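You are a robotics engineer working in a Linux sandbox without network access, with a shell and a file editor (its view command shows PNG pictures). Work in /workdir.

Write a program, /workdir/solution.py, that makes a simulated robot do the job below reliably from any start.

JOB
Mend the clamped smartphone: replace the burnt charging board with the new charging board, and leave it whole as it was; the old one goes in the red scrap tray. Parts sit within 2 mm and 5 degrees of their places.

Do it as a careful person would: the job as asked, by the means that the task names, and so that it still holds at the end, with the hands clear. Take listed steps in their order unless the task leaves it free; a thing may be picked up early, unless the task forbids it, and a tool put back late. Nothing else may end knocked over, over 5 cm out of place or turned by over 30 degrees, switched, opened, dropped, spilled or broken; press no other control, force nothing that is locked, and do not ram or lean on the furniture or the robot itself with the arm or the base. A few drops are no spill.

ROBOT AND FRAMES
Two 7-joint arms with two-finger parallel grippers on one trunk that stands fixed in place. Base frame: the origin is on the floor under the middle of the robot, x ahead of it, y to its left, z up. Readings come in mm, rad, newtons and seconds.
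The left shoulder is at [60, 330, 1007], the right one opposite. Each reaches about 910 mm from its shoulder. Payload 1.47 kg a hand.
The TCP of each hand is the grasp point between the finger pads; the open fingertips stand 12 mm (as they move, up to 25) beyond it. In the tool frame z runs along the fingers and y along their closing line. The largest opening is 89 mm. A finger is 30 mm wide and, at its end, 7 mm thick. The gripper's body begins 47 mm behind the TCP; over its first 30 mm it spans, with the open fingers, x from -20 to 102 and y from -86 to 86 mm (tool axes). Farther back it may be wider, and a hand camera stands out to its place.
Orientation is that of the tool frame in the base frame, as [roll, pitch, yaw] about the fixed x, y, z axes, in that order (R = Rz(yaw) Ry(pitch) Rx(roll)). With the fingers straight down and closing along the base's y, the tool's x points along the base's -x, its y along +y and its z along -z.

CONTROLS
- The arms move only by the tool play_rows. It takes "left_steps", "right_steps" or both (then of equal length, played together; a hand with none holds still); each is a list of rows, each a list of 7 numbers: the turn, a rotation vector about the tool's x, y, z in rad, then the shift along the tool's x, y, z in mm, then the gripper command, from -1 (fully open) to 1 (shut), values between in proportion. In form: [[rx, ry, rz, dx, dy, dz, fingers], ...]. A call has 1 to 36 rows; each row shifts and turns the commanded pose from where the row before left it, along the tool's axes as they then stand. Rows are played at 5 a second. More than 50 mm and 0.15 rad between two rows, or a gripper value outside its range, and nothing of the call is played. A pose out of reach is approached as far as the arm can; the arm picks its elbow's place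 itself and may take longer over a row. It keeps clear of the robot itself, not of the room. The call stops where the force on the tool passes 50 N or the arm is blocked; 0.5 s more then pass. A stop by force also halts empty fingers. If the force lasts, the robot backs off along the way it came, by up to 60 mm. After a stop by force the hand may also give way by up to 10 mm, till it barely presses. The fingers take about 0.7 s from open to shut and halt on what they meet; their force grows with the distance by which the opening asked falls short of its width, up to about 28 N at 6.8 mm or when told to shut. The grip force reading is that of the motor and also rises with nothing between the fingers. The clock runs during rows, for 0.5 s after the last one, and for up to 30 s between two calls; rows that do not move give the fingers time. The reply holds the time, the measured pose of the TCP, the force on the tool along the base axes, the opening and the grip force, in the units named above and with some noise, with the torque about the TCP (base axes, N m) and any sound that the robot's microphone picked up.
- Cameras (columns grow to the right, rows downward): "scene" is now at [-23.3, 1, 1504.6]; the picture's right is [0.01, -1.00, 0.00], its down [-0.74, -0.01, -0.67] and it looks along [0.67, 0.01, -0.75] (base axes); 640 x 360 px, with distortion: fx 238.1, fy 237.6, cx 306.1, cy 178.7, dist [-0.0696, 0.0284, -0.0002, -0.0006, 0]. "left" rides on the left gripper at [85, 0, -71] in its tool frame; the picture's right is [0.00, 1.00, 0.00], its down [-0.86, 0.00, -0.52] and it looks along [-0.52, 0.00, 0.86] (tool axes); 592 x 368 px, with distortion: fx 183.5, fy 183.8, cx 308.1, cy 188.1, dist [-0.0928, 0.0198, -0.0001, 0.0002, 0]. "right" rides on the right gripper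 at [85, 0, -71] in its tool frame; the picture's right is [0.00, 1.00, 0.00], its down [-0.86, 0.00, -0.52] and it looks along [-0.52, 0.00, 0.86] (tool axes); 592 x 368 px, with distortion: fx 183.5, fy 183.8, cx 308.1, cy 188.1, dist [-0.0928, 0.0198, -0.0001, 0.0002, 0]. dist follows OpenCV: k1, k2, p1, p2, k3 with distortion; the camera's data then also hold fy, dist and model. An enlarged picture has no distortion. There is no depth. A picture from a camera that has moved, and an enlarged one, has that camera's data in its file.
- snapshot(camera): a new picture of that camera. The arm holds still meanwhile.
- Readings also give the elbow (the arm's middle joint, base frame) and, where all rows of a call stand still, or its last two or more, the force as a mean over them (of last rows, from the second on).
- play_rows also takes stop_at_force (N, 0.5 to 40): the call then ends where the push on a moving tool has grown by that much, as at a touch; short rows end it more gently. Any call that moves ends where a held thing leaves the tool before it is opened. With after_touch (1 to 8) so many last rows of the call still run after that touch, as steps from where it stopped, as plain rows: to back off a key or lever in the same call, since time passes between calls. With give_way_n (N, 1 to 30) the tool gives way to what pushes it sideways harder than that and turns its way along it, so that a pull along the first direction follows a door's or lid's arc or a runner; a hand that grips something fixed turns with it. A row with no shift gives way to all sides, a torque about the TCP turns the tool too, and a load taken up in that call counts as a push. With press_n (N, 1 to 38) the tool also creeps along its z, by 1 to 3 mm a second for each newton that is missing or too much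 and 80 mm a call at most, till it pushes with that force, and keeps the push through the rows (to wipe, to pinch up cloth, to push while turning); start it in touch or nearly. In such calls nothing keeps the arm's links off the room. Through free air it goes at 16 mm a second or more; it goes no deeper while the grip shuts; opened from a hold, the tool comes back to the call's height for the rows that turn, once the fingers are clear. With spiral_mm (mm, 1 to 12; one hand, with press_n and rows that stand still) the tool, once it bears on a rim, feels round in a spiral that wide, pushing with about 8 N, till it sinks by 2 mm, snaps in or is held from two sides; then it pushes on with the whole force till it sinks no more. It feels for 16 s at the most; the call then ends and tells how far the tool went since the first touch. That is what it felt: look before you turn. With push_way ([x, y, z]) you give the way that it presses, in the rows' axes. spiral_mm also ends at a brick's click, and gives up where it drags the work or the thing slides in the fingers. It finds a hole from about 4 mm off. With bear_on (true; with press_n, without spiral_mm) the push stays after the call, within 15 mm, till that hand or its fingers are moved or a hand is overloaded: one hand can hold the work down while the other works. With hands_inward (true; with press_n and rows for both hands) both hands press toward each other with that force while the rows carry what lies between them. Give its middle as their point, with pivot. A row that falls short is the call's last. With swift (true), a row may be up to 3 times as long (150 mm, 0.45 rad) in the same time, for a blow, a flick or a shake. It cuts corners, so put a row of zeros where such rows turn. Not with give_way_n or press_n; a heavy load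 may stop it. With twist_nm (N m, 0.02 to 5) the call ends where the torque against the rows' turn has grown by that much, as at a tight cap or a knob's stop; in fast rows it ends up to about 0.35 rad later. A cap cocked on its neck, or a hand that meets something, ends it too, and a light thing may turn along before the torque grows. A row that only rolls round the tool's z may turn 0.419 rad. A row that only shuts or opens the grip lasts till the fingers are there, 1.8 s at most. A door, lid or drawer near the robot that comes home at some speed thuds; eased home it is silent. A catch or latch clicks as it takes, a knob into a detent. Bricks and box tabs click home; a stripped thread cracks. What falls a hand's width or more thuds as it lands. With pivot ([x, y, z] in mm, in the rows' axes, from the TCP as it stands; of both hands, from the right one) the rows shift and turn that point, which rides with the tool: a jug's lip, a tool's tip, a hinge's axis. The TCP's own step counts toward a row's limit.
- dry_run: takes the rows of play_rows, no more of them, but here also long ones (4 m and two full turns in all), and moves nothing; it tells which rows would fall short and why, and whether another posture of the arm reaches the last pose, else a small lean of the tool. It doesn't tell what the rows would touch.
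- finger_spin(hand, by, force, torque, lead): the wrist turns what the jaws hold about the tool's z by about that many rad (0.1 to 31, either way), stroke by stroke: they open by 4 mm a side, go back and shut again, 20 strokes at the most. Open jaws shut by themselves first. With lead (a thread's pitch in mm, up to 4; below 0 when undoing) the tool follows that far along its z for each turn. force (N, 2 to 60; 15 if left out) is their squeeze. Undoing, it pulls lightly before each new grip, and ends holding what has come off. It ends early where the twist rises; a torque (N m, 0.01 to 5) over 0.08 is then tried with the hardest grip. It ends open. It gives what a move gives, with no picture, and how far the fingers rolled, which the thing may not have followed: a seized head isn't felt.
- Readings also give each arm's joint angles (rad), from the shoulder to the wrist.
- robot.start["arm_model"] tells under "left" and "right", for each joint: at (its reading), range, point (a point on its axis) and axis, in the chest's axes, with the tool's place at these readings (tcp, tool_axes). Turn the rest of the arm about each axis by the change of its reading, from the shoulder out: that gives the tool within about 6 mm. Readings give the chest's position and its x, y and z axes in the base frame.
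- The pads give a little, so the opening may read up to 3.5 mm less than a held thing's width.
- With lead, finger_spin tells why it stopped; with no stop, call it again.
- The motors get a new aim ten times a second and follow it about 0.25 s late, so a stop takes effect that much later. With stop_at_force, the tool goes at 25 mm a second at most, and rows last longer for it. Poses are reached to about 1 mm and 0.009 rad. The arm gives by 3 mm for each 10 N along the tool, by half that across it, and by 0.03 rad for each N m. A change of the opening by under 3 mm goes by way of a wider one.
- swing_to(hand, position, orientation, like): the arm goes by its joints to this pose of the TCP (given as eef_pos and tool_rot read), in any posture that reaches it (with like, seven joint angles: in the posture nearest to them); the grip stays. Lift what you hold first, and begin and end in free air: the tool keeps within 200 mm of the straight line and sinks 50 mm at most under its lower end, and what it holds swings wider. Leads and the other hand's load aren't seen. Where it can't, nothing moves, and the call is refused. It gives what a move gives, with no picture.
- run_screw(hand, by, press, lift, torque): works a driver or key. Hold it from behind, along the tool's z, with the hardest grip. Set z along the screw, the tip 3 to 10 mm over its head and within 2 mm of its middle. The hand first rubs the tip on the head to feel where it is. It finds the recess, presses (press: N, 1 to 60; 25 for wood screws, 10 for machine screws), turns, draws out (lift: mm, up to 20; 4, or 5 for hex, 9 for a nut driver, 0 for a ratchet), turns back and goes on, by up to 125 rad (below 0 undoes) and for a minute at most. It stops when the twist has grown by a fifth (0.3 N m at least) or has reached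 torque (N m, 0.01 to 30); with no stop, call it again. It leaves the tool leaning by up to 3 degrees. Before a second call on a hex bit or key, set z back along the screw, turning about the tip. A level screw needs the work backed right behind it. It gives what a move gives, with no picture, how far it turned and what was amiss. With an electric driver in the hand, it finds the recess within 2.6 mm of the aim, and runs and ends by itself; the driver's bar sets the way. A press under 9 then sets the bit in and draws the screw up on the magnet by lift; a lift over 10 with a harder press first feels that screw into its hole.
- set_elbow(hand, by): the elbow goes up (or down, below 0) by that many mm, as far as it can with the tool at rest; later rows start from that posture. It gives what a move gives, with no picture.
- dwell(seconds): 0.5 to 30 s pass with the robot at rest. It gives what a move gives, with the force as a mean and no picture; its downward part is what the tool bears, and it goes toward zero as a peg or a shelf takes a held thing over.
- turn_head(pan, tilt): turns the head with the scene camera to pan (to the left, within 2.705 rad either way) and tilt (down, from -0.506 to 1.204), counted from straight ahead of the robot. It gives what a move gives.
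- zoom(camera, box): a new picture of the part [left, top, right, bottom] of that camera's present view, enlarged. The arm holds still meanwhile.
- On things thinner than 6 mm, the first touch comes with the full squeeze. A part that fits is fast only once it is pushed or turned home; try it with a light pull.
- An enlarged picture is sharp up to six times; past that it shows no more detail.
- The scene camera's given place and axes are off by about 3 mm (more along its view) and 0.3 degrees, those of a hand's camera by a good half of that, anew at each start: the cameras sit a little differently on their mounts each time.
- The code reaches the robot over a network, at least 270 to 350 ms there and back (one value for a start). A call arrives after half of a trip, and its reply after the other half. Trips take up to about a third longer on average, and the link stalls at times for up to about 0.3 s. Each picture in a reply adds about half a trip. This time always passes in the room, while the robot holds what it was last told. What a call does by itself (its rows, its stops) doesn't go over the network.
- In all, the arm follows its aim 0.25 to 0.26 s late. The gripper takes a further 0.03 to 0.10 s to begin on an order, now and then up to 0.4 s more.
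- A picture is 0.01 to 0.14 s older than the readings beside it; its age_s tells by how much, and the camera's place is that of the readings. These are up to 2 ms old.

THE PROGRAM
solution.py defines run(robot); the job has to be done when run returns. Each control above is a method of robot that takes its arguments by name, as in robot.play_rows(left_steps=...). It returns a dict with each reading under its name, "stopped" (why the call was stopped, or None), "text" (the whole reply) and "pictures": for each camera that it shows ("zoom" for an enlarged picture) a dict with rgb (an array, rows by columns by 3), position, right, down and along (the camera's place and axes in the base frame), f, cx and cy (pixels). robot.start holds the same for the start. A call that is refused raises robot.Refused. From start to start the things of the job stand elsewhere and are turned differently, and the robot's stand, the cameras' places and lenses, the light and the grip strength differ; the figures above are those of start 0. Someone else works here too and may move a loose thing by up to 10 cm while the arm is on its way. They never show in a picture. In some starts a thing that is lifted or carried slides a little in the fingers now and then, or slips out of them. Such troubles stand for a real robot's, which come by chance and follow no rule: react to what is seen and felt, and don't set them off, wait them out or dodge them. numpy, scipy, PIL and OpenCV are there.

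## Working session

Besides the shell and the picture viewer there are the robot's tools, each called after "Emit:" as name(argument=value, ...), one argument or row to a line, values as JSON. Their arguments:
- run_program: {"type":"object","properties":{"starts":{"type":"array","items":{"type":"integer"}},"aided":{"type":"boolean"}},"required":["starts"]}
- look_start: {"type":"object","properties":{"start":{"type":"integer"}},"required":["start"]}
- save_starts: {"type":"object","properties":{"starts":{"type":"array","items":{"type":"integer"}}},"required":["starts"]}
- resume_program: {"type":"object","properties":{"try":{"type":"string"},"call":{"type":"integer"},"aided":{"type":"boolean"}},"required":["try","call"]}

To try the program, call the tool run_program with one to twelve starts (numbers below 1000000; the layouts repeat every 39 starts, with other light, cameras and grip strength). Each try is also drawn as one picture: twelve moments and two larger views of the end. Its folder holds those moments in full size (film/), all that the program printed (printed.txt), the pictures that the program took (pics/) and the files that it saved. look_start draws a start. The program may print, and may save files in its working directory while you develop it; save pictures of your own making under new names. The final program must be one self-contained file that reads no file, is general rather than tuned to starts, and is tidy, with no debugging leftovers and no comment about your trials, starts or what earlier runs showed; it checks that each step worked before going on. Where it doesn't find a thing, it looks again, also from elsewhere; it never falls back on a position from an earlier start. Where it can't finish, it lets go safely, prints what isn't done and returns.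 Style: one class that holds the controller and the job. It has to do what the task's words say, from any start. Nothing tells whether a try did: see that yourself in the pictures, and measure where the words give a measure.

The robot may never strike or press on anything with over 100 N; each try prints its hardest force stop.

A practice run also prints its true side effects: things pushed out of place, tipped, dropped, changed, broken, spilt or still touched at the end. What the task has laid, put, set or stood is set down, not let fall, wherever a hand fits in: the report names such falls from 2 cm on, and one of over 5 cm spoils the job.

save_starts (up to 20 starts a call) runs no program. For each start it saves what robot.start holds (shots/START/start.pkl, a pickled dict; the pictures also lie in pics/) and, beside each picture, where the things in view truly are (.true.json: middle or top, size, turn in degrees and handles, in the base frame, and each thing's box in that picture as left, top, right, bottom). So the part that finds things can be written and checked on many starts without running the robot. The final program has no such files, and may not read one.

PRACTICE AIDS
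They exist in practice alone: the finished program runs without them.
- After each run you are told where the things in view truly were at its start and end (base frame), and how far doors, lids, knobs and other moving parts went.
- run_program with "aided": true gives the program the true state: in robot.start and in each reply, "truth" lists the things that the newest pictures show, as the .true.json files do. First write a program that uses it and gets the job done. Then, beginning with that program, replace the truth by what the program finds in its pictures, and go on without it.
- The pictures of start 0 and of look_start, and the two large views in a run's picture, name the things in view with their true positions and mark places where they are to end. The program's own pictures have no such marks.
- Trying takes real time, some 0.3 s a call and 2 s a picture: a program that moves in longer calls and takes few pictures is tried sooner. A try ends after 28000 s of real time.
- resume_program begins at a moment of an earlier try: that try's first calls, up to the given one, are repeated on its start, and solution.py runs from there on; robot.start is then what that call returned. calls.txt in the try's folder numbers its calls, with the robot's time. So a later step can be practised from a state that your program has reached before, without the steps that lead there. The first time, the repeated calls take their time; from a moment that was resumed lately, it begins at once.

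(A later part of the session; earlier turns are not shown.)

Emit:
run_program(
  starts=[0,2,4,6,11,15,19,21,24,29,37,18],
  aided=true,
)

```text
start 0: the program ran to its end; ended at 48 s after 30 calls; force stops 0; side effects: none; picture: runs/010_start0/film.png
truly, at the start (base frame, mm): new charging board middle [566.0, -270.0, 743.0], turned 131.0 degrees; steel flex clip middle [632.0, -51.0, 764.0], turned -90.0 degrees; black ringer module middle [629.0, -79.0, 764.0], turned -90.0 degrees; burnt charging board middle [620.0, -60.0, 763.0], turned -90.0 degrees; scrap top [670.0, 210.0, 744.0], turned -90.0 degrees; red scrap tray middle [670.0, 210.0, 750.0], turned -90.0 degrees; board rest middle [650.0, -250.0, 744.0], turned -90.0 degrees; battery drawer middle [689.0, 492.0, 1017.0], slid to -0.0 (shut 0.0, open 115.0); sim tray drawer middle [689.0, 492.0, 955.0], slid to 0.0 (shut 0.0, open 115.0)
truly, at the end (base frame, mm): new charging board middle [566.0, -270.0, 743.0], turned 131.0 degrees; black ringer module middle [629.0, -79.0, 764.0], turned -90.0 degrees; burnt charging board middle [620.0, -60.0, 763.0], turned -90.0 degrees; scrap top [670.0, 210.0, 744.0], turned -90.0 degrees; board rest middle [650.0, -250.0, 744.0], turned -90.0 degrees; white wide plug middle [713.0, -540.0, 744.0], turned -90.0 degrees; battery drawer middle [689.0, 492.0, 1017.0], slid to -0.0 (shut 0.0, open 115.0); phone leaflet middle [856.0, -100.0, 882.0], turned -92.0 degrees; white lead middle [610.0, -596.0, 742.0]; sim tray drawer middle [689.0, 492.0, 955.0], slid to 0.0 (shut 0.0, open 115.0); lens drawer middle [689.0, 492.0, 893.0], slid to 0.0 (shut 0.0, open 115.0); motor drawer middle [689.0, 592.0, 955.0], slid to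 -0.0 (shut 0.0, open 115.0); shield drawer middle [689.0, 592.0, 893.0], slid to -0.0 (shut 0.0, open 115.0); white small plug middle [701.0, -655.0, 744.0], turned -90.0 degrees
truly, parts that move: battery drawer slides from 0 (shut) to 115 (open) mm: -0 at the start, -0 to -0 on the way, -0 at the end; sim tray drawer slides from 0 (shut) to 115 (open) mm: 0 at the start, 0 to 0 on the way, 0 at the end; lens drawer slides from 0 (shut) to 115 (open) mm: 0 at the start, 0 to 0 on the way, 0 at the end; motor drawer slides from 0 (shut) to 115 (open) mm: -0 at the start, -0 to -0 on the way, -0 at the end; shield drawer slides from 0 (shut) to 115 (open) mm: -0 at the start, -0 to -0 on the way, -0 at the end
]), ('black rin', [629.0, -79.0, 764.0], -90.0, 0, [761.0, 766.0]), ('burnt cha', [620.0, -60.0, 763.0], -90.0, 0, [760.0, 766.0])]
29.8 to [570. -66. 815.] -> [570.0, -65.5, 815.2] [3.141, -0.002, 0.155] F [-1.1, 0.0, -0.3] T [0.03, -0.02, 0.0] gap 69.8 0.1 []
[1.353, 0.93, -1.136, 1.719, 0.932, 1.133, -0.229] [160.5, -97.4, 1165.7]
[('new charg', [566.0, -270.0, 743.0], 131.0, 0, [740.0, 746.0]), ('steel fle', [632.0, -51.0, 764.0], -90.0, 0, [761.0, 766.0]), ('black rin', [629.0, -79.0, 764.0], -90.0, 0, [761.0, 766.0]), ('burnt cha', [620.0, -60.0, 763.0], -90.0, 0, [760.0, 766.0])]
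33.9 to [590. -66. 865.] -> [589.7, -66.3, 865.3] [3.14, -0.003, 1.567] F [-0.2, 0.3, -0.1] T [0.01, 0.01, -0.02] gap 69.8 0.0 []
37.7 to [610. -66. 865.] -> [609.7, -66.1, 865.2] [-3.14, 0.0, 3.138] F [-0.1, -0.3, 0.4] T [-0.04, -0.04, 0.0] gap 69.8 0.0 []
[('new charg', [566.0, -270.0, 743.0], 131.0, 0, [740.0, 746.0]), ('steel fle', [632.0, -51.0, 764.0], -90.0, 0, [761.0, 766.0]), ('black rin', [629.0, -79.0, 764.0], -90.0, 0, [761.0, 766.0]), ('burnt cha', [620.0, -60.0, 763.0], -90.0, 0, [760.0, 766.0])]
40.7 to [ 551. -270.  853.] -> [551.3, -269.6, 853.0] [-3.14, 0.0, 3.138] F [0.2, 0.0, -0.3] T [-0.02, 0.0, 0.0] gap 69.8 0.1 []
[0.297, 0.234, -0.182, 2.103, 0.054, 0.81, -3.054] [176.5, -304.5, 1280.1]
[('new charg', [566.0, -270.0, 743.0], 131.0, 0, [740.0, 746.0]), ('steel fle', [632.0, -51.0, 764.0], -90.0, 0, [761.0, 766.0]), ('black rin', [629.0, -79.0, 764.0], -90.0, 0, [761.0, 766.0]), ('burnt cha', [620.0, -60.0, 763.0], -90.0, 0, [760.0, 766.0])]
45.3 to [ 551. -340.  823.] -> [550.6, -339.9, 823.3] [3.14, 0.0, 1.569] F [-0.3, -0.2, 0.1] T [0.01, 0.01, -0.02] gap 69.8 0.2 []
[0.346, 0.291, -0.375, 2.142, 0.157, 0.731, -1.702] [189.8, -304.9, 1274.4]
[('new charg', [566.0, -270.0, 743.0], 131.0, 0, [740.0, 746.0]), ('steel fle', [632.0, -51.0, 764.0], -90.0, 0, [761.0, 766.0]), ('black rin', [629.0, -79.0, 764.0], -90.0, 0, [761.0, 766.0]), ('burnt cha', [620.0, -60.0, 763.0], -90.0, 0, [760.0, 766.0])]
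47.5 to [ 551. -270.  823.] -> [551.5, -269.7, 823.6] [3.14, 0.002, 1.569] F [0.1, -0.3, 0.2] T [0.02, -0.02, 0.0] gap 69.8 0.1 []
[0.48, 0.305, -0.37, 2.124, 0.161, 0.738, -1.562] [186.0, -287.9, 1273.2]
[('new charg', [566.0, -270.0, 743.0], 131.0, 0, [740.0, 746.0]), ('steel fle', [632.0, -51.0, 764.0], -90.0, 0, [761.0, 766.0]), ('black rin', [629.0, -79.0, 764.0], -90.0, 0, [761.0, 766.0]), ('burnt cha', [620.0, -60.0, 763.0], -90.0, 0, [760.0, 766.0])]

start 2: the program ran to its end; ended at 45 s after 30 calls; force stops 0; side effects: none; picture: runs/010_start2/film.png
truly, at the start (base frame, mm): new charging board middle [573.0, -134.0, 748.0], turned 179.0 degrees; steel flex clip middle [632.0, -51.0, 764.0], turned -90.0 degrees; black ringer module middle [629.0, -79.0, 764.0], turned -90.0 degrees; burnt charging board middle [620.0, -60.0, 763.0], turned -90.0 degrees; scrap top [670.0, 210.0, 744.0], turned -90.0 degrees; red scrap tray middle [670.0, 210.0, 750.0], turned -90.0 degrees; board rest middle [650.0, -250.0, 744.0], turned -90.0 degrees; battery drawer middle [689.0, 492.0, 1017.0], slid to -0.0 (shut 0.0, open 115.0); sim tray drawer middle [689.0, 492.0, 955.0], slid to 0.0 (shut 0.0, open 115.0); lens drawer middle [689.0, 492.0, 893.0], slid to 0.0 (shut 0.0, open 115.0)
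truly, at the end (base frame, mm): new charging board middle [573.0, -134.0, 748.0], turned 179.0 degrees; steel flex clip middle [632.0, -51.0, 764.0], turned -90.0 degrees; black ringer module middle [629.0, -79.0, 764.0], turned -90.0 degrees; burnt charging board middle [620.0, -60.0, 763.0], turned -90.0 degrees; scrap top [670.0, 210.0, 744.0], turned -90.0 degrees; board rest middle [650.0, -250.0, 744.0], turned -90.0 degrees; phone leaflet middle [858.0, -31.0, 882.0], turned -92.0 degrees; battery drawer middle [689.0, 492.0, 1017.0], slid to -0.0 (shut 0.0, open 115.0); sim tray drawer middle [689.0, 492.0, 955.0], slid to 0.0 (shut 0.0, open 115.0); lens drawer middle [689.0, 492.0, 893.0], slid to 0.0 (shut 0.0, open 115.0); red scrap tray middle [670.0, 210.0, 750.0], turned -90.0 degrees; motor drawer middle [689.0, 592.0, 955.0], slid to -0.0 (shut 0.0, open 115.0); shield drawer middle [689.0, 592.0, 893.0], slid to -0.0 (shut 0.0, open 115.0); white wide plug middle [713.0, -540.0, 744.0], turned -90.0 degrees
truly, parts that move: battery drawer slides from 0 (shut) to 115 (open) mm: -0 at the start, -0 to -0 on the way, -0 at the end; sim tray drawer slides from 0 (shut) to 115 (open) mm: 0 at the start, 0 to 0 on the way, 0 at the end; lens drawer slides from 0 (shut) to 115 (open) mm: 0 at the start, 0 to 0 on the way, 0 at the end; motor drawer slides from 0 (shut) to 115 (open) mm: -0 at the start, -0 to -0 on the way, -0 at the end; shield drawer slides from 0 (shut) to 115 (open) mm: -0 at the start, -0 to -0 on the way, -0 at the end
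n', [629.0, -79.0, 764.0], -90.0, 0, [761.0, 766.0]), ('burnt cha', [620.0, -60.0, 763.0], -90.0, 0, [760.0, 766.0])]
28.0 to [570. -66. 815.] -> [569.5, -65.8, 814.1] [-3.142, 0.0, 0.156] F [1.2, 0.2, -0.1] T [-0.02, -0.01, 0.02] gap 69.8 0.2 []
[2.878, -0.759, -2.234, 1.744, -0.703, 0.997, 0.759] [289.1, -350.6, 1196.7]
[('new charg', [573.0, -134.0, 748.0], 179.0, 9, [740.0, 756.0]), ('steel fle', [632.0, -51.0, 764.0], -90.0, 0, [761.0, 766.0]), ('black rin', [629.0, -79.0, 764.0], -90.0, 0, [761.0, 766.0]), ('burnt cha', [620.0, -60.0, 763.0], -90.0, 0, [760.0, 766.0])]
31.8 to [590. -66. 865.] -> [588.9, -65.7, 865.4] [3.138, 0.0, 1.573] F [-0.7, 0.2, -0.4] T [0.0, -0.02, -0.01] gap 69.8 0.0 []
35.6 to [610. -66. 865.] -> [608.9, -65.9, 865.2] [3.138, 0.003, -3.14] F [-0.5, -0.5, 0.0] T [-0.01, -0.03, -0.02] gap 69.8 0.1 []
[('new charg', [573.0, -134.0, 748.0], 179.0, 9, [740.0, 756.0]), ('steel fle', [632.0, -51.0, 764.0], -90.0, 0, [761.0, 766.0]), ('black rin', [629.0, -79.0, 764.0], -90.0, 0, [761.0, 766.0]), ('burnt cha', [620.0, -60.0, 763.0], -90.0, 0, [760.0, 766.0])]
37.9 to [ 558. -134.  858.] -> [557.1, -134.2, 858.6] [3.138, 0.003, -3.141] F [0.0, -0.2, 0.4] T [-0.01, -0.01, -0.02] gap 69.8 0.0 []
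[2.423, -0.995, -1.716, 1.859, -1.042, 1.292, -2.119] [281.5, -456.3, 1160.6]
[('new charg', [573.0, -134.0, 748.0], 179.0, 9, [740.0, 756.0]), ('steel fle', [632.0, -51.0, 764.0], -90.0, 0, [761.0, 766.0]), ('black rin', [629.0, -79.0, 764.0], -90.0, 0, [761.0, 766.0]), ('burnt cha', [620.0, -60.0, 763.0], -90.0, 0, [760.0, 766.0])]
42.3 to [ 558. -204.  828.] -> [557.9, -204.0, 828.5] [3.14, 0.0, 1.571] F [1.3, 0.3, 0.5] T [0.0, -0.03, -0.04] gap 69.8 0.1 []
[2.309, -0.801, -1.89, 1.984, -0.895, 1.061, -0.731] [247.3, -462.2, 1197.1]
[('new charg', [573.0, -134.0, 748.0], 179.0, 9, [740.0, 756.0]), ('steel fle', [632.0, -51.0, 764.0], -90.0, 0, [761.0, 766.0]), ('black rin', [629.0, -79.0, 764.0], -90.0, 0, [761.0, 766.0]), ('burnt cha', [620.0, -60.0, 763.0], -90.0, 0, [760.0, 766.0])]
44.4 to [ 558. -134.  828.] -> [559.3, -133.6, 828.3] [3.14, 0.0, 1.571] F [-0.3, 0.5, 0.0] T [-0.05, 0.01, 0.0] gap 69.8 0.0 []
[2.513, -0.84, -1.932, 1.887, -0.902, 1.096, -0.621] [273.9, -424.3, 1187.0]
[('new charg', [573.0, -134.0, 748.0], 179.0, 9, [740.0, 756.0]), ('steel fle', [632.0, -51.0, 764.0], -90.0, 0, [761.0, 766.0]), ('black rin', [629.0, -79.0, 764.0], -90.0, 0, [761.0, 766.0]), ('burnt cha', [620.0, -60.0, 763.0], -90.0, 0, [760.0, 766.0])]

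start 4: the program ran to its end; ended at 60 s after 34 calls; force stops 0; side effects: none; picture: runs/010_start4/film.png
truly, at the start (base frame, mm): new charging board middle [655.0, -159.0, 750.0], turned 7.0 degrees; steel flex clip middle [682.0, 49.0, 764.0], turned -90.0 degrees; black ringer module middle [679.0, 21.0, 764.0], turned -90.0 degrees; burnt charging board middle [670.0, 40.0, 763.0], turned -90.0 degrees; scrap top [720.0, 310.0, 744.0], turned -90.0 degrees; board rest middle [698.0, -124.0, 744.0], turned -127.0 degrees
truly, at the end (base frame, mm): new charging board middle [655.0, -159.0, 750.0], turned 7.0 degrees; steel flex clip middle [682.0, 49.0, 764.0], turned -90.0 degrees; black ringer module middle [679.0, 21.0, 764.0], turned -90.0 degrees; burnt charging board middle [670.0, 40.0, 763.0], turned -90.0 degrees; scrap top [720.0, 310.0, 744.0], turned -90.0 degrees; board rest middle [698.0, -124.0, 744.0], turned -127.0 degrees; white wide plug middle [763.0, -440.0, 744.0], turned -90.0 degrees; phone leaflet middle [914.0, 30.0, 882.0], turned -90.0 degrees; white lead middle [660.0, -496.0, 742.0]; battery drawer middle [739.0, 592.0, 1017.0], slid to -0.0 (shut 0.0, open 115.0); white small plug middle [751.0, -555.0, 744.0], turned -90.0 degrees; sim tray drawer middle [739.0, 592.0, 955.0], slid to 0.0 (shut 0.0, open 115.0); lens drawer middle [739.0, 592.0, 893.0], slid to 0.0 (shut 0.0, open 115.0)
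truly, parts that move: battery drawer slides from 0 (shut) to 115 (open) mm: -0 at the start, -0 to -0 on the way, -0 at the end; sim tray drawer slides from 0 (shut) to 115 (open) mm: 0 at the start, 0 to 0 on the way, 0 at the end; lens drawer slides from 0 (shut) to 115 (open) mm: 0 at the start, 0 to 0 on the way, 0 at the end
0, [761.0, 766.0]), ('burnt cha', [670.0, 40.0, 763.0], -90.0, 0, [760.0, 766.0])]
35.2 to [640.  34. 865.] -> [640.3, 34.3, 865.0] [-3.138, 0.0, -1.567] F [0.1, -0.4, 0.0] T [0.01, -0.02, -0.03] gap 70.1 0.1 []
39.1 to [660.  34. 865.] -> [659.2, 34.3, 865.5] [-3.141, 0.003, 3.142] F [0.4, -0.1, 0.9] T [0.01, -0.01, 0.01] gap 70.1 0.1 []
[('new charg', [655.0, -159.0, 750.0], 7.0, 13, [740.0, 761.0]), ('steel fle', [682.0, 49.0, 764.0], -90.0, 0, [761.0, 766.0]), ('black rin', [679.0, 21.0, 764.0], -90.0, 0, [761.0, 766.0]), ('burnt cha', [670.0, 40.0, 763.0], -90.0, 0, [760.0, 766.0])]
41.9 to [540.  40. 980.] -> [539.3, 40.5, 978.6] [3.14, 0.003, -3.14] F [-0.8, -1.0, -0.5] T [-0.02, -0.02, -0.01] gap 70.1 0.1 []
45.0 to [ 380.  380. 1050.] -> [380.7, 380.4, 1048.8] [-3.141, 0.003, -3.14] F [0.0, 0.1, 0.0] T [0.01, 0.01, 0.0] gap 70.1 0.0 []
46.9 fingers 70 -> [383.2, -381.2, 1049.3] [-3.141, 0.0, -3.141] F [-0.6, 0.3, 0.2] T [-0.04, -0.01, 0.01] gap 70.0 0.1 []
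49.7 to [ 540. -159.  980.] -> [541.0, -157.9, 979.9] [-3.141, 0.0, -3.141] F [0.0, -0.5, -0.4] T [-0.01, -0.01, 0.01] gap 70.0 0.1 []
51.8 to [ 640. -159.  860.] -> [640.5, -157.0, 860.2] [-3.141, 0.0, -3.141] F [-0.1, -0.5, 0.5] T [-0.04, 0.01, 0.0] gap 70.0 0.1 []
[0.527, 0.579, -0.298, 1.581, 0.19, 1.011, -2.969] [243.6, -238.8, 1223.6]
[('new charg', [655.0, -159.0, 750.0], 7.0, 13, [740.0, 761.0]), ('steel fle', [682.0, 49.0, 764.0], -90.0, 0, [761.0, 766.0]), ('black rin', [679.0, 21.0, 764.0], -90.0, 0, [761.0, 766.0]), ('burnt cha', [670.0, 40.0, 763.0], -90.0, 0, [760.0, 766.0])]
56.5 to [ 640. -229.  830.] -> [639.8, -229.4, 829.9] [3.14, 0.004, 1.567] F [-0.4, 0.0, -0.6] T [0.01, -0.01, -0.01] gap 70.0 0.0 []
[0.668, 0.634, -0.6, 1.689, 0.419, 0.949, -1.656] [238.8, -224.1, 1217.9]
[('new charg', [655.0, -159.0, 750.0], 7.0, 13, [740.0, 761.0]), ('steel fle', [682.0, 49.0, 764.0], -90.0, 0, [761.0, 766.0]), ('black rin', [679.0, 21.0, 764.0], -90.0, 0, [761.0, 766.0]), ('burnt cha', [670.0, 40.0, 763.0], -90.0, 0, [760.0, 766.0])]
58.9 to [ 640. -159.  830.] -> [638.7, -159.3, 829.9] [3.14, 0.002, 1.569] F [0.8, 1.1, -0.3] T [-0.01, -0.01, 0.0] gap 70.0 0.1 []
[0.73, 0.668, -0.555, 1.613, 0.403, 0.976, -1.527] [240.0, -205.6, 1209.2]
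[('new charg', [655.0, -159.0, 750.0], 7.0, 13, [740.0, 761.0]), ('steel fle', [682.0, 49.0, 764.0], -90.0, 0, [761.0, 766.0]), ('black rin', [679.0, 21.0, 764.0], -90.0, 0, [761.0, 766.0]), ('burnt cha', [670.0, 40.0, 763.0], -90.0, 0, [760.0, 766.0])]

start 6: the program ran to its end; ended at 48 s after 30 calls; force stops 0; side effects: none; picture: runs/010_start6/film.png
truly, at the start (base frame, mm): new charging board middle [643.0, -106.0, 748.0], turned -129.0 degrees; steel flex clip middle [632.0, -1.0, 764.0], turned -90.0 degrees; black ringer module middle [629.0, -29.0, 764.0], turned -90.0 degrees; burnt charging board middle [620.0, -10.0, 763.0], turned -90.0 degrees; scrap top [670.0, 260.0, 744.0], turned -90.0 degrees; red scrap tray middle [670.0, 260.0, 750.0], turned -90.0 degrees; board rest middle [650.0, -200.0, 744.0], turned -90.0 degrees; battery drawer middle [689.0, 542.0, 1017.0], slid to -0.0 (shut 0.0, open 115.0); sim tray drawer middle [689.0, 542.0, 955.0], slid to 0.0 (shut 0.0, open 115.0); lens drawer middle [689.0, 542.0, 893.0], slid to 0.0 (shut 0.0, open 115.0); phone leaflet middle [853.0, 56.0, 882.0], turned -87.0 degrees
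truly, at the end (base frame, mm): new charging board middle [643.0, -106.0, 748.0], turned -129.0 degrees; steel flex clip middle [632.0, -1.0, 764.0], turned -90.0 degrees; black ringer module middle [629.0, -29.0, 764.0], turned -90.0 degrees; burnt charging board middle [620.0, -10.0, 763.0], turned -90.0 degrees; scrap top [670.0, 260.0, 744.0], turned -90.0 degrees; board rest middle [650.0, -200.0, 744.0], turned -90.0 degrees; phone leaflet middle [853.0, 56.0, 882.0], turned -87.0 degrees; battery drawer middle [689.0, 542.0, 1017.0], slid to -0.0 (shut 0.0, open 115.0); sim tray drawer middle [689.0, 542.0, 955.0], slid to 0.0 (shut 0.0, open 115.0); red scrap tray middle [670.0, 260.0, 750.0], turned -90.0 degrees; lens drawer middle [689.0, 542.0, 893.0], slid to 0.0 (shut 0.0, open 115.0); white wide plug middle [713.0, -490.0, 744.0], turned -90.0 degrees; shield drawer middle [689.0, 642.0, 893.0], slid to -0.0 (shut 0.0, open 115.0); white lead middle [610.0, -546.0, 742.0]
truly, parts that move: battery drawer slides from 0 (shut) to 115 (open) mm: -0 at the start, -0 to -0 on the way, -0 at the end; sim tray drawer slides from 0 (shut) to 115 (open) mm: 0 at the start, 0 to 0 on the way, 0 at the end; lens drawer slides from 0 (shut) to 115 (open) mm: 0 at the start, 0 to 0 on the way, 0 at the end; sub board drawer slides from 0 (shut) to 115 (open) mm: 0 at the start, 0 to 0 on the way, 0 at the end; motor drawer slides from 0 (shut) to 115 (open) mm: -0 at the start, -0 to -0 on the way, -0 at the end; shield drawer slides from 0 (shut) to 115 (open) mm: -0 at the start, -0 to -0 on the way, -0 at the end
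', [629.0, -29.0, 764.0], -90.0, 0, [761.0, 766.0]), ('burnt cha', [620.0, -10.0, 763.0], -90.0, 0, [760.0, 766.0])]
29.9 to [570. -16. 815.] -> [569.3, -15.8, 814.2] [3.136, -0.001, 0.154] F [-0.3, -0.9, 0.0] T [-0.04, -0.02, -0.02] gap 69.9 0.2 []
[1.382, 1.037, -1.176, 1.592, 1.002, 1.22, -0.15] [157.8, -82.2, 1140.2]
[('new charg', [643.0, -106.0, 748.0], -129.0, 9, [740.0, 756.0]), ('steel fle', [632.0, -1.0, 764.0], -90.0, 0, [761.0, 766.0]), ('black rin', [629.0, -29.0, 764.0], -90.0, 0, [761.0, 766.0]), ('burnt cha', [620.0, -10.0, 763.0], -90.0, 0, [760.0, 766.0])]
34.0 to [590. -16. 865.] -> [589.4, -15.9, 865.0] [3.138, -0.002, 1.569] F [0.2, -0.3, 0.4] T [0.0, 0.01, 0.0] gap 69.9 0.0 []
38.0 to [610. -16. 865.] -> [609.3, -16.2, 864.4] [-3.14, 0.0, -3.139] F [-1.4, 0.1, -0.4] T [0.0, 0.03, 0.04] gap 69.9 0.1 []
[('new charg', [643.0, -106.0, 748.0], -129.0, 9, [740.0, 756.0]), ('steel fle', [632.0, -1.0, 764.0], -90.0, 0, [761.0, 766.0]), ('black rin', [629.0, -29.0, 764.0], -90.0, 0, [761.0, 766.0]), ('burnt cha', [620.0, -10.0, 763.0], -90.0, 0, [760.0, 766.0])]
40.4 to [ 628. -106.  858.] -> [627.4, -105.7, 858.3] [-3.14, 0.0, -3.141] F [0.1, -1.2, -0.9] T [0.01, -0.02, -0.03] gap 69.9 0.0 []
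[0.915, 0.705, -0.714, 1.539, 0.497, 1.086, -3.06] [221.2, -176.4, 1203.4]
[('new charg', [643.0, -106.0, 748.0], -129.0, 9, [740.0, 756.0]), ('steel fle', [632.0, -1.0, 764.0], -90.0, 0, [761.0, 766.0]), ('black rin', [629.0, -29.0, 764.0], -90.0, 0, [761.0, 766.0]), ('burnt cha', [620.0, -10.0, 763.0], -90.0, 0, [760.0, 766.0])]
45.0 to [ 628. -176.  828.] -> [627.1, -175.9, 828.3] [-3.141, -0.002, 1.571] F [0.2, -0.1, 0.8] T [-0.02, -0.02, 0.01] gap 69.9 0.1 []
[1.021, 0.819, -0.977, 1.663, 0.757, 1.084, -1.758] [219.5, -152.2, 1185.7]
[('new charg', [643.0, -106.0, 748.0], -129.0, 9, [740.0, 756.0]), ('steel fle', [632.0, -1.0, 764.0], -90.0, 0, [761.0, 766.0]), ('black rin', [629.0, -29.0, 764.0], -90.0, 0, [761.0, 766.0]), ('burnt cha', [620.0, -10.0, 763.0], -90.0, 0, [760.0, 766.0])]
47.2 to [ 628. -106.  828.] -> [626.9, -107.0, 828.5] [-3.141, -0.002, 1.571] F [0.3, -0.4, 0.5] T [-0.01, 0.02, -0.02] gap 69.9 0.1 []
[1.065, 0.869, -0.948, 1.552, 0.761, 1.124, -1.628] [215.8, -135.5, 1172.7]
[('new charg', [643.0, -106.0, 748.0], -129.0, 9, [740.0, 756.0]), ('steel fle', [632.0, -1.0, 764.0], -90.0, 0, [761.0, 766.0]), ('black rin', [629.0, -29.0, 764.0], -90.0, 0, [761.0, 766.0]), ('burnt cha', [620.0, -10.0, 763.0], -90.0, 0, [760.0, 766.0])]

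start 11: the program ran to its end; ended at 48 s after 30 calls; force stops 0; side effects: none; picture: runs/010_start11/film.png
truly, at the start (base frame, mm): new charging board middle [706.0, -36.0, 752.0], turned -152.0 degrees; steel flex clip middle [682.0, -101.0, 764.0], turned -90.0 degrees; black ringer module middle [679.0, -129.0, 764.0], turned -90.0 degrees; burnt charging board middle [670.0, -110.0, 763.0], turned -90.0 degrees; scrap top [720.0, 160.0, 744.0], turned -90.0 degrees; red scrap tray middle [720.0, 160.0, 750.0], turned -90.0 degrees; battery drawer middle [739.0, 442.0, 1017.0], slid to -0.0 (shut 0.0, open 115.0); sim tray drawer middle [739.0, 442.0, 955.0], slid to 0.0 (shut 0.0, open 115.0); lens drawer middle [739.0, 442.0, 893.0], slid to 0.0 (shut 0.0, open 115.0); board rest middle [700.0, -300.0, 744.0], turned -90.0 degrees
truly, at the end (base frame, mm): new charging board middle [706.0, -36.0, 752.0], turned -152.0 degrees; steel flex clip middle [682.0, -101.0, 764.0], turned -90.0 degrees; black ringer module middle [679.0, -129.0, 764.0], turned -90.0 degrees; burnt charging board middle [670.0, -110.0, 763.0], turned -90.0 degrees; scrap top [720.0, 160.0, 744.0], turned -90.0 degrees; red scrap tray middle [720.0, 160.0, 750.0], turned -90.0 degrees; phone leaflet middle [906.0, -73.0, 882.0], turned -92.0 degrees; board rest middle [700.0, -300.0, 744.0], turned -90.0 degrees; battery drawer middle [739.0, 442.0, 1017.0], slid to -0.0 (shut 0.0, open 115.0); sim tray drawer middle [739.0, 442.0, 955.0], slid to 0.0 (shut 0.0, open 115.0); sub board drawer middle [739.0, 542.0, 1017.0], slid to 0.0 (shut 0.0, open 115.0); lens drawer middle [739.0, 442.0, 893.0], slid to 0.0 (shut 0.0, open 115.0); motor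 drawer middle [739.0, 542.0, 955.0], slid to -0.0 (shut 0.0, open 115.0); shield drawer middle [739.0, 542.0, 893.0], slid to -0.0 (shut 0.0, open 115.0)
truly, parts that move: battery drawer slides from 0 (shut) to 115 (open) mm: -0 at the start, -0 to -0 on the way, -0 at the end; sim tray drawer slides from 0 (shut) to 115 (open) mm: 0 at the start, 0 to 0 on the way, 0 at the end; lens drawer slides from 0 (shut) to 115 (open) mm: 0 at the start, 0 to 0 on the way, 0 at the end; sub board drawer slides from 0 (shut) to 115 (open) mm: 0 at the start, 0 to 0 on the way, 0 at the end; motor drawer slides from 0 (shut) to 115 (open) mm: -0 at the start, -0 to -0 on the way, -0 at the end; shield drawer slides from 0 (shut) to 115 (open) mm: -0 at the start, -0 to -0 on the way, -0 at the end
766.0]), ('burnt cha', [670.0, -110.0, 763.0], -90.0, 0, [760.0, 766.0])]
30.5 to [ 620. -116.  815.] -> [620.4, -116.2, 814.9] [3.138, -0.002, 0.155] F [-0.6, -0.2, 1.0] T [0.01, 0.03, -0.04] gap 70.0 0.0 []
[2.855, -0.808, -2.297, 1.616, -0.682, 1.037, 0.613] [293.4, -359.8, 1183.6]
[('new charg', [706.0, -36.0, 752.0], -152.0, 20, [740.0, 764.0]), ('steel fle', [682.0, -101.0, 764.0], -90.0, 0, [761.0, 766.0]), ('black rin', [679.0, -129.0, 764.0], -90.0, 0, [761.0, 766.0]), ('burnt cha', [670.0, -110.0, 763.0], -90.0, 0, [760.0, 766.0])]
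34.5 to [ 640. -116.  865.] -> [640.1, -116.2, 864.9] [3.14, -0.002, 1.572] F [0.8, 0.9, 0.0] T [0.0, -0.02, 0.02] gap 70.0 0.1 []
38.4 to [ 660. -116.  865.] -> [660.0, -116.4, 865.7] [-3.14, 0.005, -3.14] F [-0.7, -0.3, -1.0] T [0.06, 0.02, -0.01] gap 70.0 0.0 []
[('new charg', [706.0, -36.0, 752.0], -152.0, 20, [740.0, 764.0]), ('steel fle', [682.0, -101.0, 764.0], -90.0, 0, [761.0, 766.0]), ('black rin', [679.0, -129.0, 764.0], -90.0, 0, [761.0, 766.0]), ('burnt cha', [670.0, -110.0, 763.0], -90.0, 0, [760.0, 766.0])]
40.9 to [671.25 -36.   862.  ] -> [671.7, -35.8, 861.9] [-3.14, 0.004, -3.141] F [0.4, 0.4, -0.2] T [-0.03, 0.01, -0.01] gap 70.0 0.0 []
[3.053, -1.185, -1.929, 1.031, -1.061, 1.484, -2.293] [340.8, -303.8, 1101.2]
[('new charg', [706.0, -36.0, 752.0], -152.0, 20, [740.0, 764.0]), ('steel fle', [682.0, -101.0, 764.0], -90.0, 0, [761.0, 766.0]), ('black rin', [679.0, -129.0, 764.0], -90.0, 0, [761.0, 766.0]), ('burnt cha', [670.0, -110.0, 763.0], -90.0, 0, [760.0, 766.0])]
45.5 to [ 671.25 -106.    832.  ] -> [670.8, -106.2, 832.1] [3.14, 0.0, 1.571] F [-0.5, -0.8, -0.1] T [0.03, 0.01, 0.0] gap 70.0 0.1 []
[2.878, -1.051, -2.101, 1.286, -0.897, 1.283, -0.794] [329.8, -356.2, 1130.6]
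[('new charg', [706.0, -36.0, 752.0], -152.0, 20, [740.0, 764.0]), ('steel fle', [682.0, -101.0, 764.0], -90.0, 0, [761.0, 766.0]), ('black rin', [679.0, -129.0, 764.0], -90.0, 0, [761.0, 766.0]), ('burnt cha', [670.0, -110.0, 763.0], -90.0, 0, [760.0, 766.0])]
47.8 to [671.25 -36.   832.  ] -> [670.7, -36.8, 834.0] [3.14, 0.0, 1.573] F [0.5, -0.3, 0.8] T [-0.03, -0.01, 0.02] gap 70.0 0.1 []
[3.06, -1.159, -2.054, 1.08, -0.974, 1.382, -0.735] [341.4, -308.9, 1102.1]
[('new charg', [706.0, -36.0, 752.0], -152.0, 20, [740.0, 764.0]), ('steel fle', [682.0, -101.0, 764.0], -90.0, 0, [761.0, 766.0]), ('black rin', [679.0, -129.0, 764.0], -90.0, 0, [761.0, 766.0]), ('burnt cha', [670.0, -110.0, 763.0], -90.0, 0, [760.0, 766.0])]

start 15: the program ran to its end; ended at 41 s after 30 calls; force stops 0; side effects: none; picture: runs/010_start15/film.png
truly, at the start (base frame, mm): new charging board middle [700.0, -68.0, 748.0], turned 38.0 degrees; steel flex clip middle [682.0, -151.0, 764.0], turned -90.0 degrees; black ringer module middle [679.0, -179.0, 764.0], turned -90.0 degrees; burnt charging board middle [670.0, -160.0, 763.0], turned -90.0 degrees; scrap top [720.0, 110.0, 744.0], turned -90.0 degrees; board rest middle [700.0, -350.0, 744.0], turned -90.0 degrees
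truly, at the end (base frame, mm): new charging board middle [700.0, -68.0, 748.0], turned 38.0 degrees; steel flex clip middle [682.0, -151.0, 764.0], turned -90.0 degrees; black ringer module middle [679.0, -179.0, 764.0], turned -90.0 degrees; burnt charging board middle [670.0, -160.0, 763.0], turned -90.0 degrees; scrap top [720.0, 110.0, 744.0], turned -90.0 degrees; white lead middle [660.0, -696.0, 742.0]; white small plug middle [751.0, -755.0, 744.0], turned -90.0 degrees; red wide plug middle [763.0, -835.0, 744.0], turned -90.0 degrees; white wide plug middle [763.0, -640.0, 744.0], turned -90.0 degrees; battery drawer middle [739.0, 392.0, 1017.0], slid to -0.0 (shut 0.0, open 115.0); sim tray drawer middle [739.0, 392.0, 955.0], slid to 0.0 (shut 0.0, open 115.0); sub board drawer middle [739.0, 492.0, 1017.0], slid to 0.0 (shut 0.0, open 115.0); motor drawer middle [739.0, 492.0, 955.0], slid to -0.0 (shut 0.0, open 115.0); lens drawer middle [739.0, 392.0, 893.0], slid to 0.0 (shut 0.0, open 115.0); shield drawer middle [739.0, 492.0, 893.0], slid to -0.0 (shut 0.0, open 115.0); top spares cabinet drawer middle [630.0, 550.0, 744.0], slid to 0.0 (shut 0.0, open 445.0)
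truly, parts that move: battery drawer slides from 0 (shut) to 115 (open) mm: -0 at the start, -0 to -0 on the way, -0 at the end; sim tray drawer slides from 0 (shut) to 115 (open) mm: 0 at the start, 0 to 0 on the way, 0 at the end; sub board drawer slides from 0 (shut) to 115 (open) mm: 0 at the start, 0 to 0 on the way, 0 at the end; motor drawer slides from 0 (shut) to 115 (open) mm: -0 at the start, -0 to -0 on the way, -0 at the end; lens drawer slides from 0 (shut) to 115 (open) mm: 0 at the start, 0 to 0 on the way, 0 at the end; shield drawer slides from 0 (shut) to 115 (open) mm: -0 at the start, -0 to -0 on the way, -0 at the end; top spares cabinet drawer slides from 0 (shut) to 445 (open) mm: 0 at the start, 0 to 0 on the way, 0 at the end
 766.0]), ('burnt cha', [670.0, -160.0, 763.0], -90.0, 0, [760.0, 766.0])]
22.6 to [ 620. -166.  815.] -> [677.2, -167.6, 824.2] [3.093, 0.285, 2.808] F [0.5, 0.3, -0.1] T [0.01, -0.01, 0.02] gap 69.7 0.0 []
[-1.868, -1.51, 1.539, 1.67, 1.576, 1.314, 3.061] [197.3, -66.7, 1027.8]
[('new charg', [700.0, -68.0, 748.0], 38.0, 10, [740.0, 756.0]), ('steel fle', [682.0, -151.0, 764.0], -90.0, 0, [761.0, 766.0]), ('black rin', [679.0, -179.0, 764.0], -90.0, 0, [761.0, 766.0]), ('burnt cha', [670.0, -160.0, 763.0], -90.0, 0, [760.0, 766.0])]
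26.5 to [ 640. -166.  865.] -> [695.5, -183.8, 872.9] [-2.866, 0.091, -2.04] F [-0.1, -0.3, 0.1] T [-0.04, -0.01, 0.01] gap 69.7 0.1 []
30.3 to [ 660. -166.  865.] -> [719.5, -215.8, 873.1] [-3.048, -0.274, -0.496] F [0.7, -1.2, 0.6] T [-0.01, 0.03, -0.01] gap 69.7 0.0 []
[('new charg', [700.0, -68.0, 748.0], 38.0, 10, [740.0, 756.0]), ('steel fle', [682.0, -151.0, 764.0], -90.0, 0, [761.0, 766.0]), ('black rin', [679.0, -179.0, 764.0], -90.0, 0, [761.0, 766.0]), ('burnt cha', [670.0, -160.0, 763.0], -90.0, 0, [760.0, 766.0])]
32.7 to [683.45 -68.   858.  ] -> [692.9, -363.1, 854.0] [-3.046, -0.274, -0.497] F [-0.1, -1.2, -0.8] T [-0.03, 0.04, 0.01] gap 69.7 0.0 []
[-2.178, -1.393, 1.55, 1.707, 1.555, 1.328, -0.281] [268.4, -121.7, 1058.8]
[('new charg', [700.0, -68.0, 748.0], 38.0, 10, [740.0, 756.0]), ('steel fle', [682.0, -151.0, 764.0], -90.0, 0, [761.0, 766.0]), ('black rin', [679.0, -179.0, 764.0], -90.0, 0, [761.0, 766.0]), ('burnt cha', [670.0, -160.0, 763.0], -90.0, 0, [760.0, 766.0])]
37.2 to [ 683.45 -138.    828.  ] -> [601.2, -571.5, 812.1] [-2.866, 0.089, -2.042] F [0.2, -0.7, 0.0] T [-0.03, -0.01, 0.0] gap 69.7 0.0 []
[-2.478, -1.349, 1.635, 1.892, 1.637, 1.302, 0.794] [316.4, -193.4, 1070.3]
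[('new charg', [700.0, -68.0, 748.0], 38.0, 10, [740.0, 756.0]), ('steel fle', [682.0, -151.0, 764.0], -90.0, 0, [761.0, 766.0]), ('black rin', [679.0, -179.0, 764.0], -90.0, 0, [761.0, 766.0]), ('burnt cha', [670.0, -160.0, 763.0], -90.0, 0, [760.0, 766.0])]
40.2 to [683.45 -68.   828.  ] -> [441.9, -794.7, 783.8] [-2.868, 0.089, -2.04] F [0.6, -1.1, 0.3] T [0.06, -0.02, 0.01] gap 69.7 0.0 []
[-3.058, -1.492, 1.595, 1.796, 1.787, 1.525, 0.33] [355.6, -359.9, 1028.8]
[('new charg', [700.0, -68.0, 748.0], 38.0, 10, [740.0, 756.0]), ('steel fle', [682.0, -151.0, 764.0], -90.0, 0, [761.0, 766.0]), ('black rin', [679.0, -179.0, 764.0], -90.0, 0, [761.0, 766.0]), ('burnt cha', [670.0, -160.0, 763.0], -90.0, 0, [760.0, 766.0])]

start 19: the program ran to its end; ended at 47 s after 30 calls; force stops 0; side effects: none; picture: runs/010_start19/film.png
truly, at the start (base frame, mm): new charging board middle [681.0, -266.0, 749.0], turned -173.0 degrees; steel flex clip middle [632.0, -101.0, 764.0], turned -90.0 degrees; black ringer module middle [629.0, -129.0, 764.0], turned -90.0 degrees; burnt charging board middle [620.0, -110.0, 763.0], turned -90.0 degrees; scrap top [670.0, 160.0, 744.0], turned -90.0 degrees; red scrap tray middle [670.0, 160.0, 750.0], turned -90.0 degrees; battery drawer middle [689.0, 442.0, 1017.0], slid to -0.0 (shut 0.0, open 115.0); sim tray drawer middle [689.0, 442.0, 955.0], slid to 0.0 (shut 0.0, open 115.0); lens drawer middle [689.0, 442.0, 893.0], slid to 0.0 (shut 0.0, open 115.0); board rest middle [664.0, -316.0, 744.0], turned -81.0 degrees
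truly, at the end (base frame, mm): new charging board middle [681.0, -266.0, 749.0], turned -173.0 degrees; steel flex clip middle [632.0, -101.0, 764.0], turned -90.0 degrees; black ringer module middle [629.0, -129.0, 764.0], turned -90.0 degrees; burnt charging board middle [620.0, -110.0, 763.0], turned -90.0 degrees; scrap top [670.0, 160.0, 744.0], turned -90.0 degrees; board rest middle [664.0, -316.0, 744.0], turned -81.0 degrees; phone leaflet middle [855.0, -135.0, 882.0], turned -92.0 degrees; battery drawer middle [689.0, 442.0, 1017.0], slid to -0.0 (shut 0.0, open 115.0); sim tray drawer middle [689.0, 442.0, 955.0], slid to 0.0 (shut 0.0, open 115.0); white wide plug middle [713.0, -590.0, 744.0], turned -90.0 degrees; sub board drawer middle [689.0, 542.0, 1017.0], slid to 0.0 (shut 0.0, open 115.0); lens drawer middle [689.0, 442.0, 893.0], slid to 0.0 (shut 0.0, open 115.0); motor drawer middle [689.0, 542.0, 955.0], slid to -0.0 (shut 0.0, open 115.0); shield drawer middle [689.0, 542.0, 893.0], slid to -0.0 (shut 0.0, open 115.0); white lead middle [610.0, -646.0, 742.0]; top spares cabinet drawer middle [580.0, 600.0, 744.0], slid to 0.0 (shut 0.0, open 445.0)
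truly, parts that move: battery drawer slides from 0 (shut) to 115 (open) mm: -0 at the start, -0 to -0 on the way, -0 at the end; sim tray drawer slides from 0 (shut) to 115 (open) mm: 0 at the start, 0 to 0 on the way, 0 at the end; lens drawer slides from 0 (shut) to 115 (open) mm: 0 at the start, 0 to 0 on the way, 0 at the end; sub board drawer slides from 0 (shut) to 115 (open) mm: 0 at the start, 0 to 0 on the way, 0 at the end; motor drawer slides from 0 (shut) to 115 (open) mm: -0 at the start, -0 to -0 on the way, -0 at the end; shield drawer slides from 0 (shut) to 115 (open) mm: -0 at the start, -0 to -0 on the way, -0 at the end; top spares cabinet drawer slides from 0 (shut) to 445 (open) mm: 0 at the start, 0 to 0 on the way, 0 at the end
, 766.0]), ('burnt cha', [620.0, -110.0, 763.0], -90.0, 0, [760.0, 766.0])]
28.7 to [ 570. -116.  815.] -> [570.3, -115.5, 815.8] [3.141, -0.004, 0.155] F [-1.0, -0.6, 0.1] T [0.01, 0.01, 0.01] gap 70.2 0.0 []
[2.793, -0.658, -2.279, 1.85, -0.623, 0.923, 0.648] [267.5, -359.5, 1217.2]
[('new charg', [681.0, -266.0, 749.0], -173.0, 10, [740.0, 758.0]), ('steel fle', [632.0, -101.0, 764.0], -90.0, 0, [761.0, 766.0]), ('black rin', [629.0, -129.0, 764.0], -90.0, 0, [761.0, 766.0]), ('burnt cha', [620.0, -110.0, 763.0], -90.0, 0, [760.0, 766.0])]
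32.7 to [ 590. -116.  865.] -> [589.3, -115.3, 865.6] [3.138, -0.002, 1.567] F [-0.1, 0.2, -0.6] T [-0.03, -0.02, 0.01] gap 70.2 0.0 []
36.5 to [ 610. -116.  865.] -> [610.4, -116.4, 866.1] [3.138, 0.002, 3.14] F [-0.4, 0.0, 0.2] T [0.01, 0.01, 0.03] gap 70.2 0.1 []
[('new charg', [681.0, -266.0, 749.0], -173.0, 10, [740.0, 758.0]), ('steel fle', [632.0, -101.0, 764.0], -90.0, 0, [761.0, 766.0]), ('black rin', [629.0, -129.0, 764.0], -90.0, 0, [761.0, 766.0]), ('burnt cha', [620.0, -110.0, 763.0], -90.0, 0, [760.0, 766.0])]
39.2 to [ 666. -266.  859.] -> [665.3, -266.2, 859.2] [3.138, 0.002, 3.138] F [-0.9, -0.6, 0.0] T [0.05, -0.01, -0.01] gap 70.2 0.0 []
[2.421, -1.049, -1.862, 1.503, -1.014, 1.351, -2.498] [292.1, -467.5, 1140.3]
[('new charg', [681.0, -266.0, 749.0], -173.0, 10, [740.0, 758.0]), ('steel fle', [632.0, -101.0, 764.0], -90.0, 0, [761.0, 766.0]), ('black rin', [629.0, -129.0, 764.0], -90.0, 0, [761.0, 766.0]), ('burnt cha', [620.0, -110.0, 763.0], -90.0, 0, [760.0, 766.0])]
43.8 to [ 666. -336.  829.] -> [666.3, -336.6, 829.0] [3.142, 0.002, 1.569] F [0.3, 0.9, 0.0] T [0.0, -0.03, -0.01] gap 70.2 0.0 []
[2.374, -0.941, -2.072, 1.553, -0.874, 1.183, -1.094] [270.8, -470.3, 1156.3]
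[('new charg', [681.0, -266.0, 749.0], -173.0, 10, [740.0, 758.0]), ('steel fle', [632.0, -101.0, 764.0], -90.0, 0, [761.0, 766.0]), ('black rin', [629.0, -129.0, 764.0], -90.0, 0, [761.0, 766.0]), ('burnt cha', [620.0, -110.0, 763.0], -90.0, 0, [760.0, 766.0])]
45.9 to [ 666. -266.  829.] -> [664.8, -265.7, 831.4] [3.142, 0.002, 1.571] F [0.9, -0.2, 0.6] T [0.01, 0.02, 0.0] gap 70.2 0.1 []
[2.499, -0.935, -2.082, 1.543, -0.862, 1.187, -0.984] [290.0, -442.9, 1155.6]
[('new charg', [681.0, -266.0, 749.0], -173.0, 10, [740.0, 758.0]), ('steel fle', [632.0, -101.0, 764.0], -90.0, 0, [761.0, 766.0]), ('black rin', [629.0, -129.0, 764.0], -90.0, 0, [761.0, 766.0]), ('burnt cha', [620.0, -110.0, 763.0], -90.0, 0, [760.0, 766.0])]

start 21: the program ran to its end; ended at 47 s after 30 calls; force stops 0; side effects: none; picture: runs/010_start21/film.png
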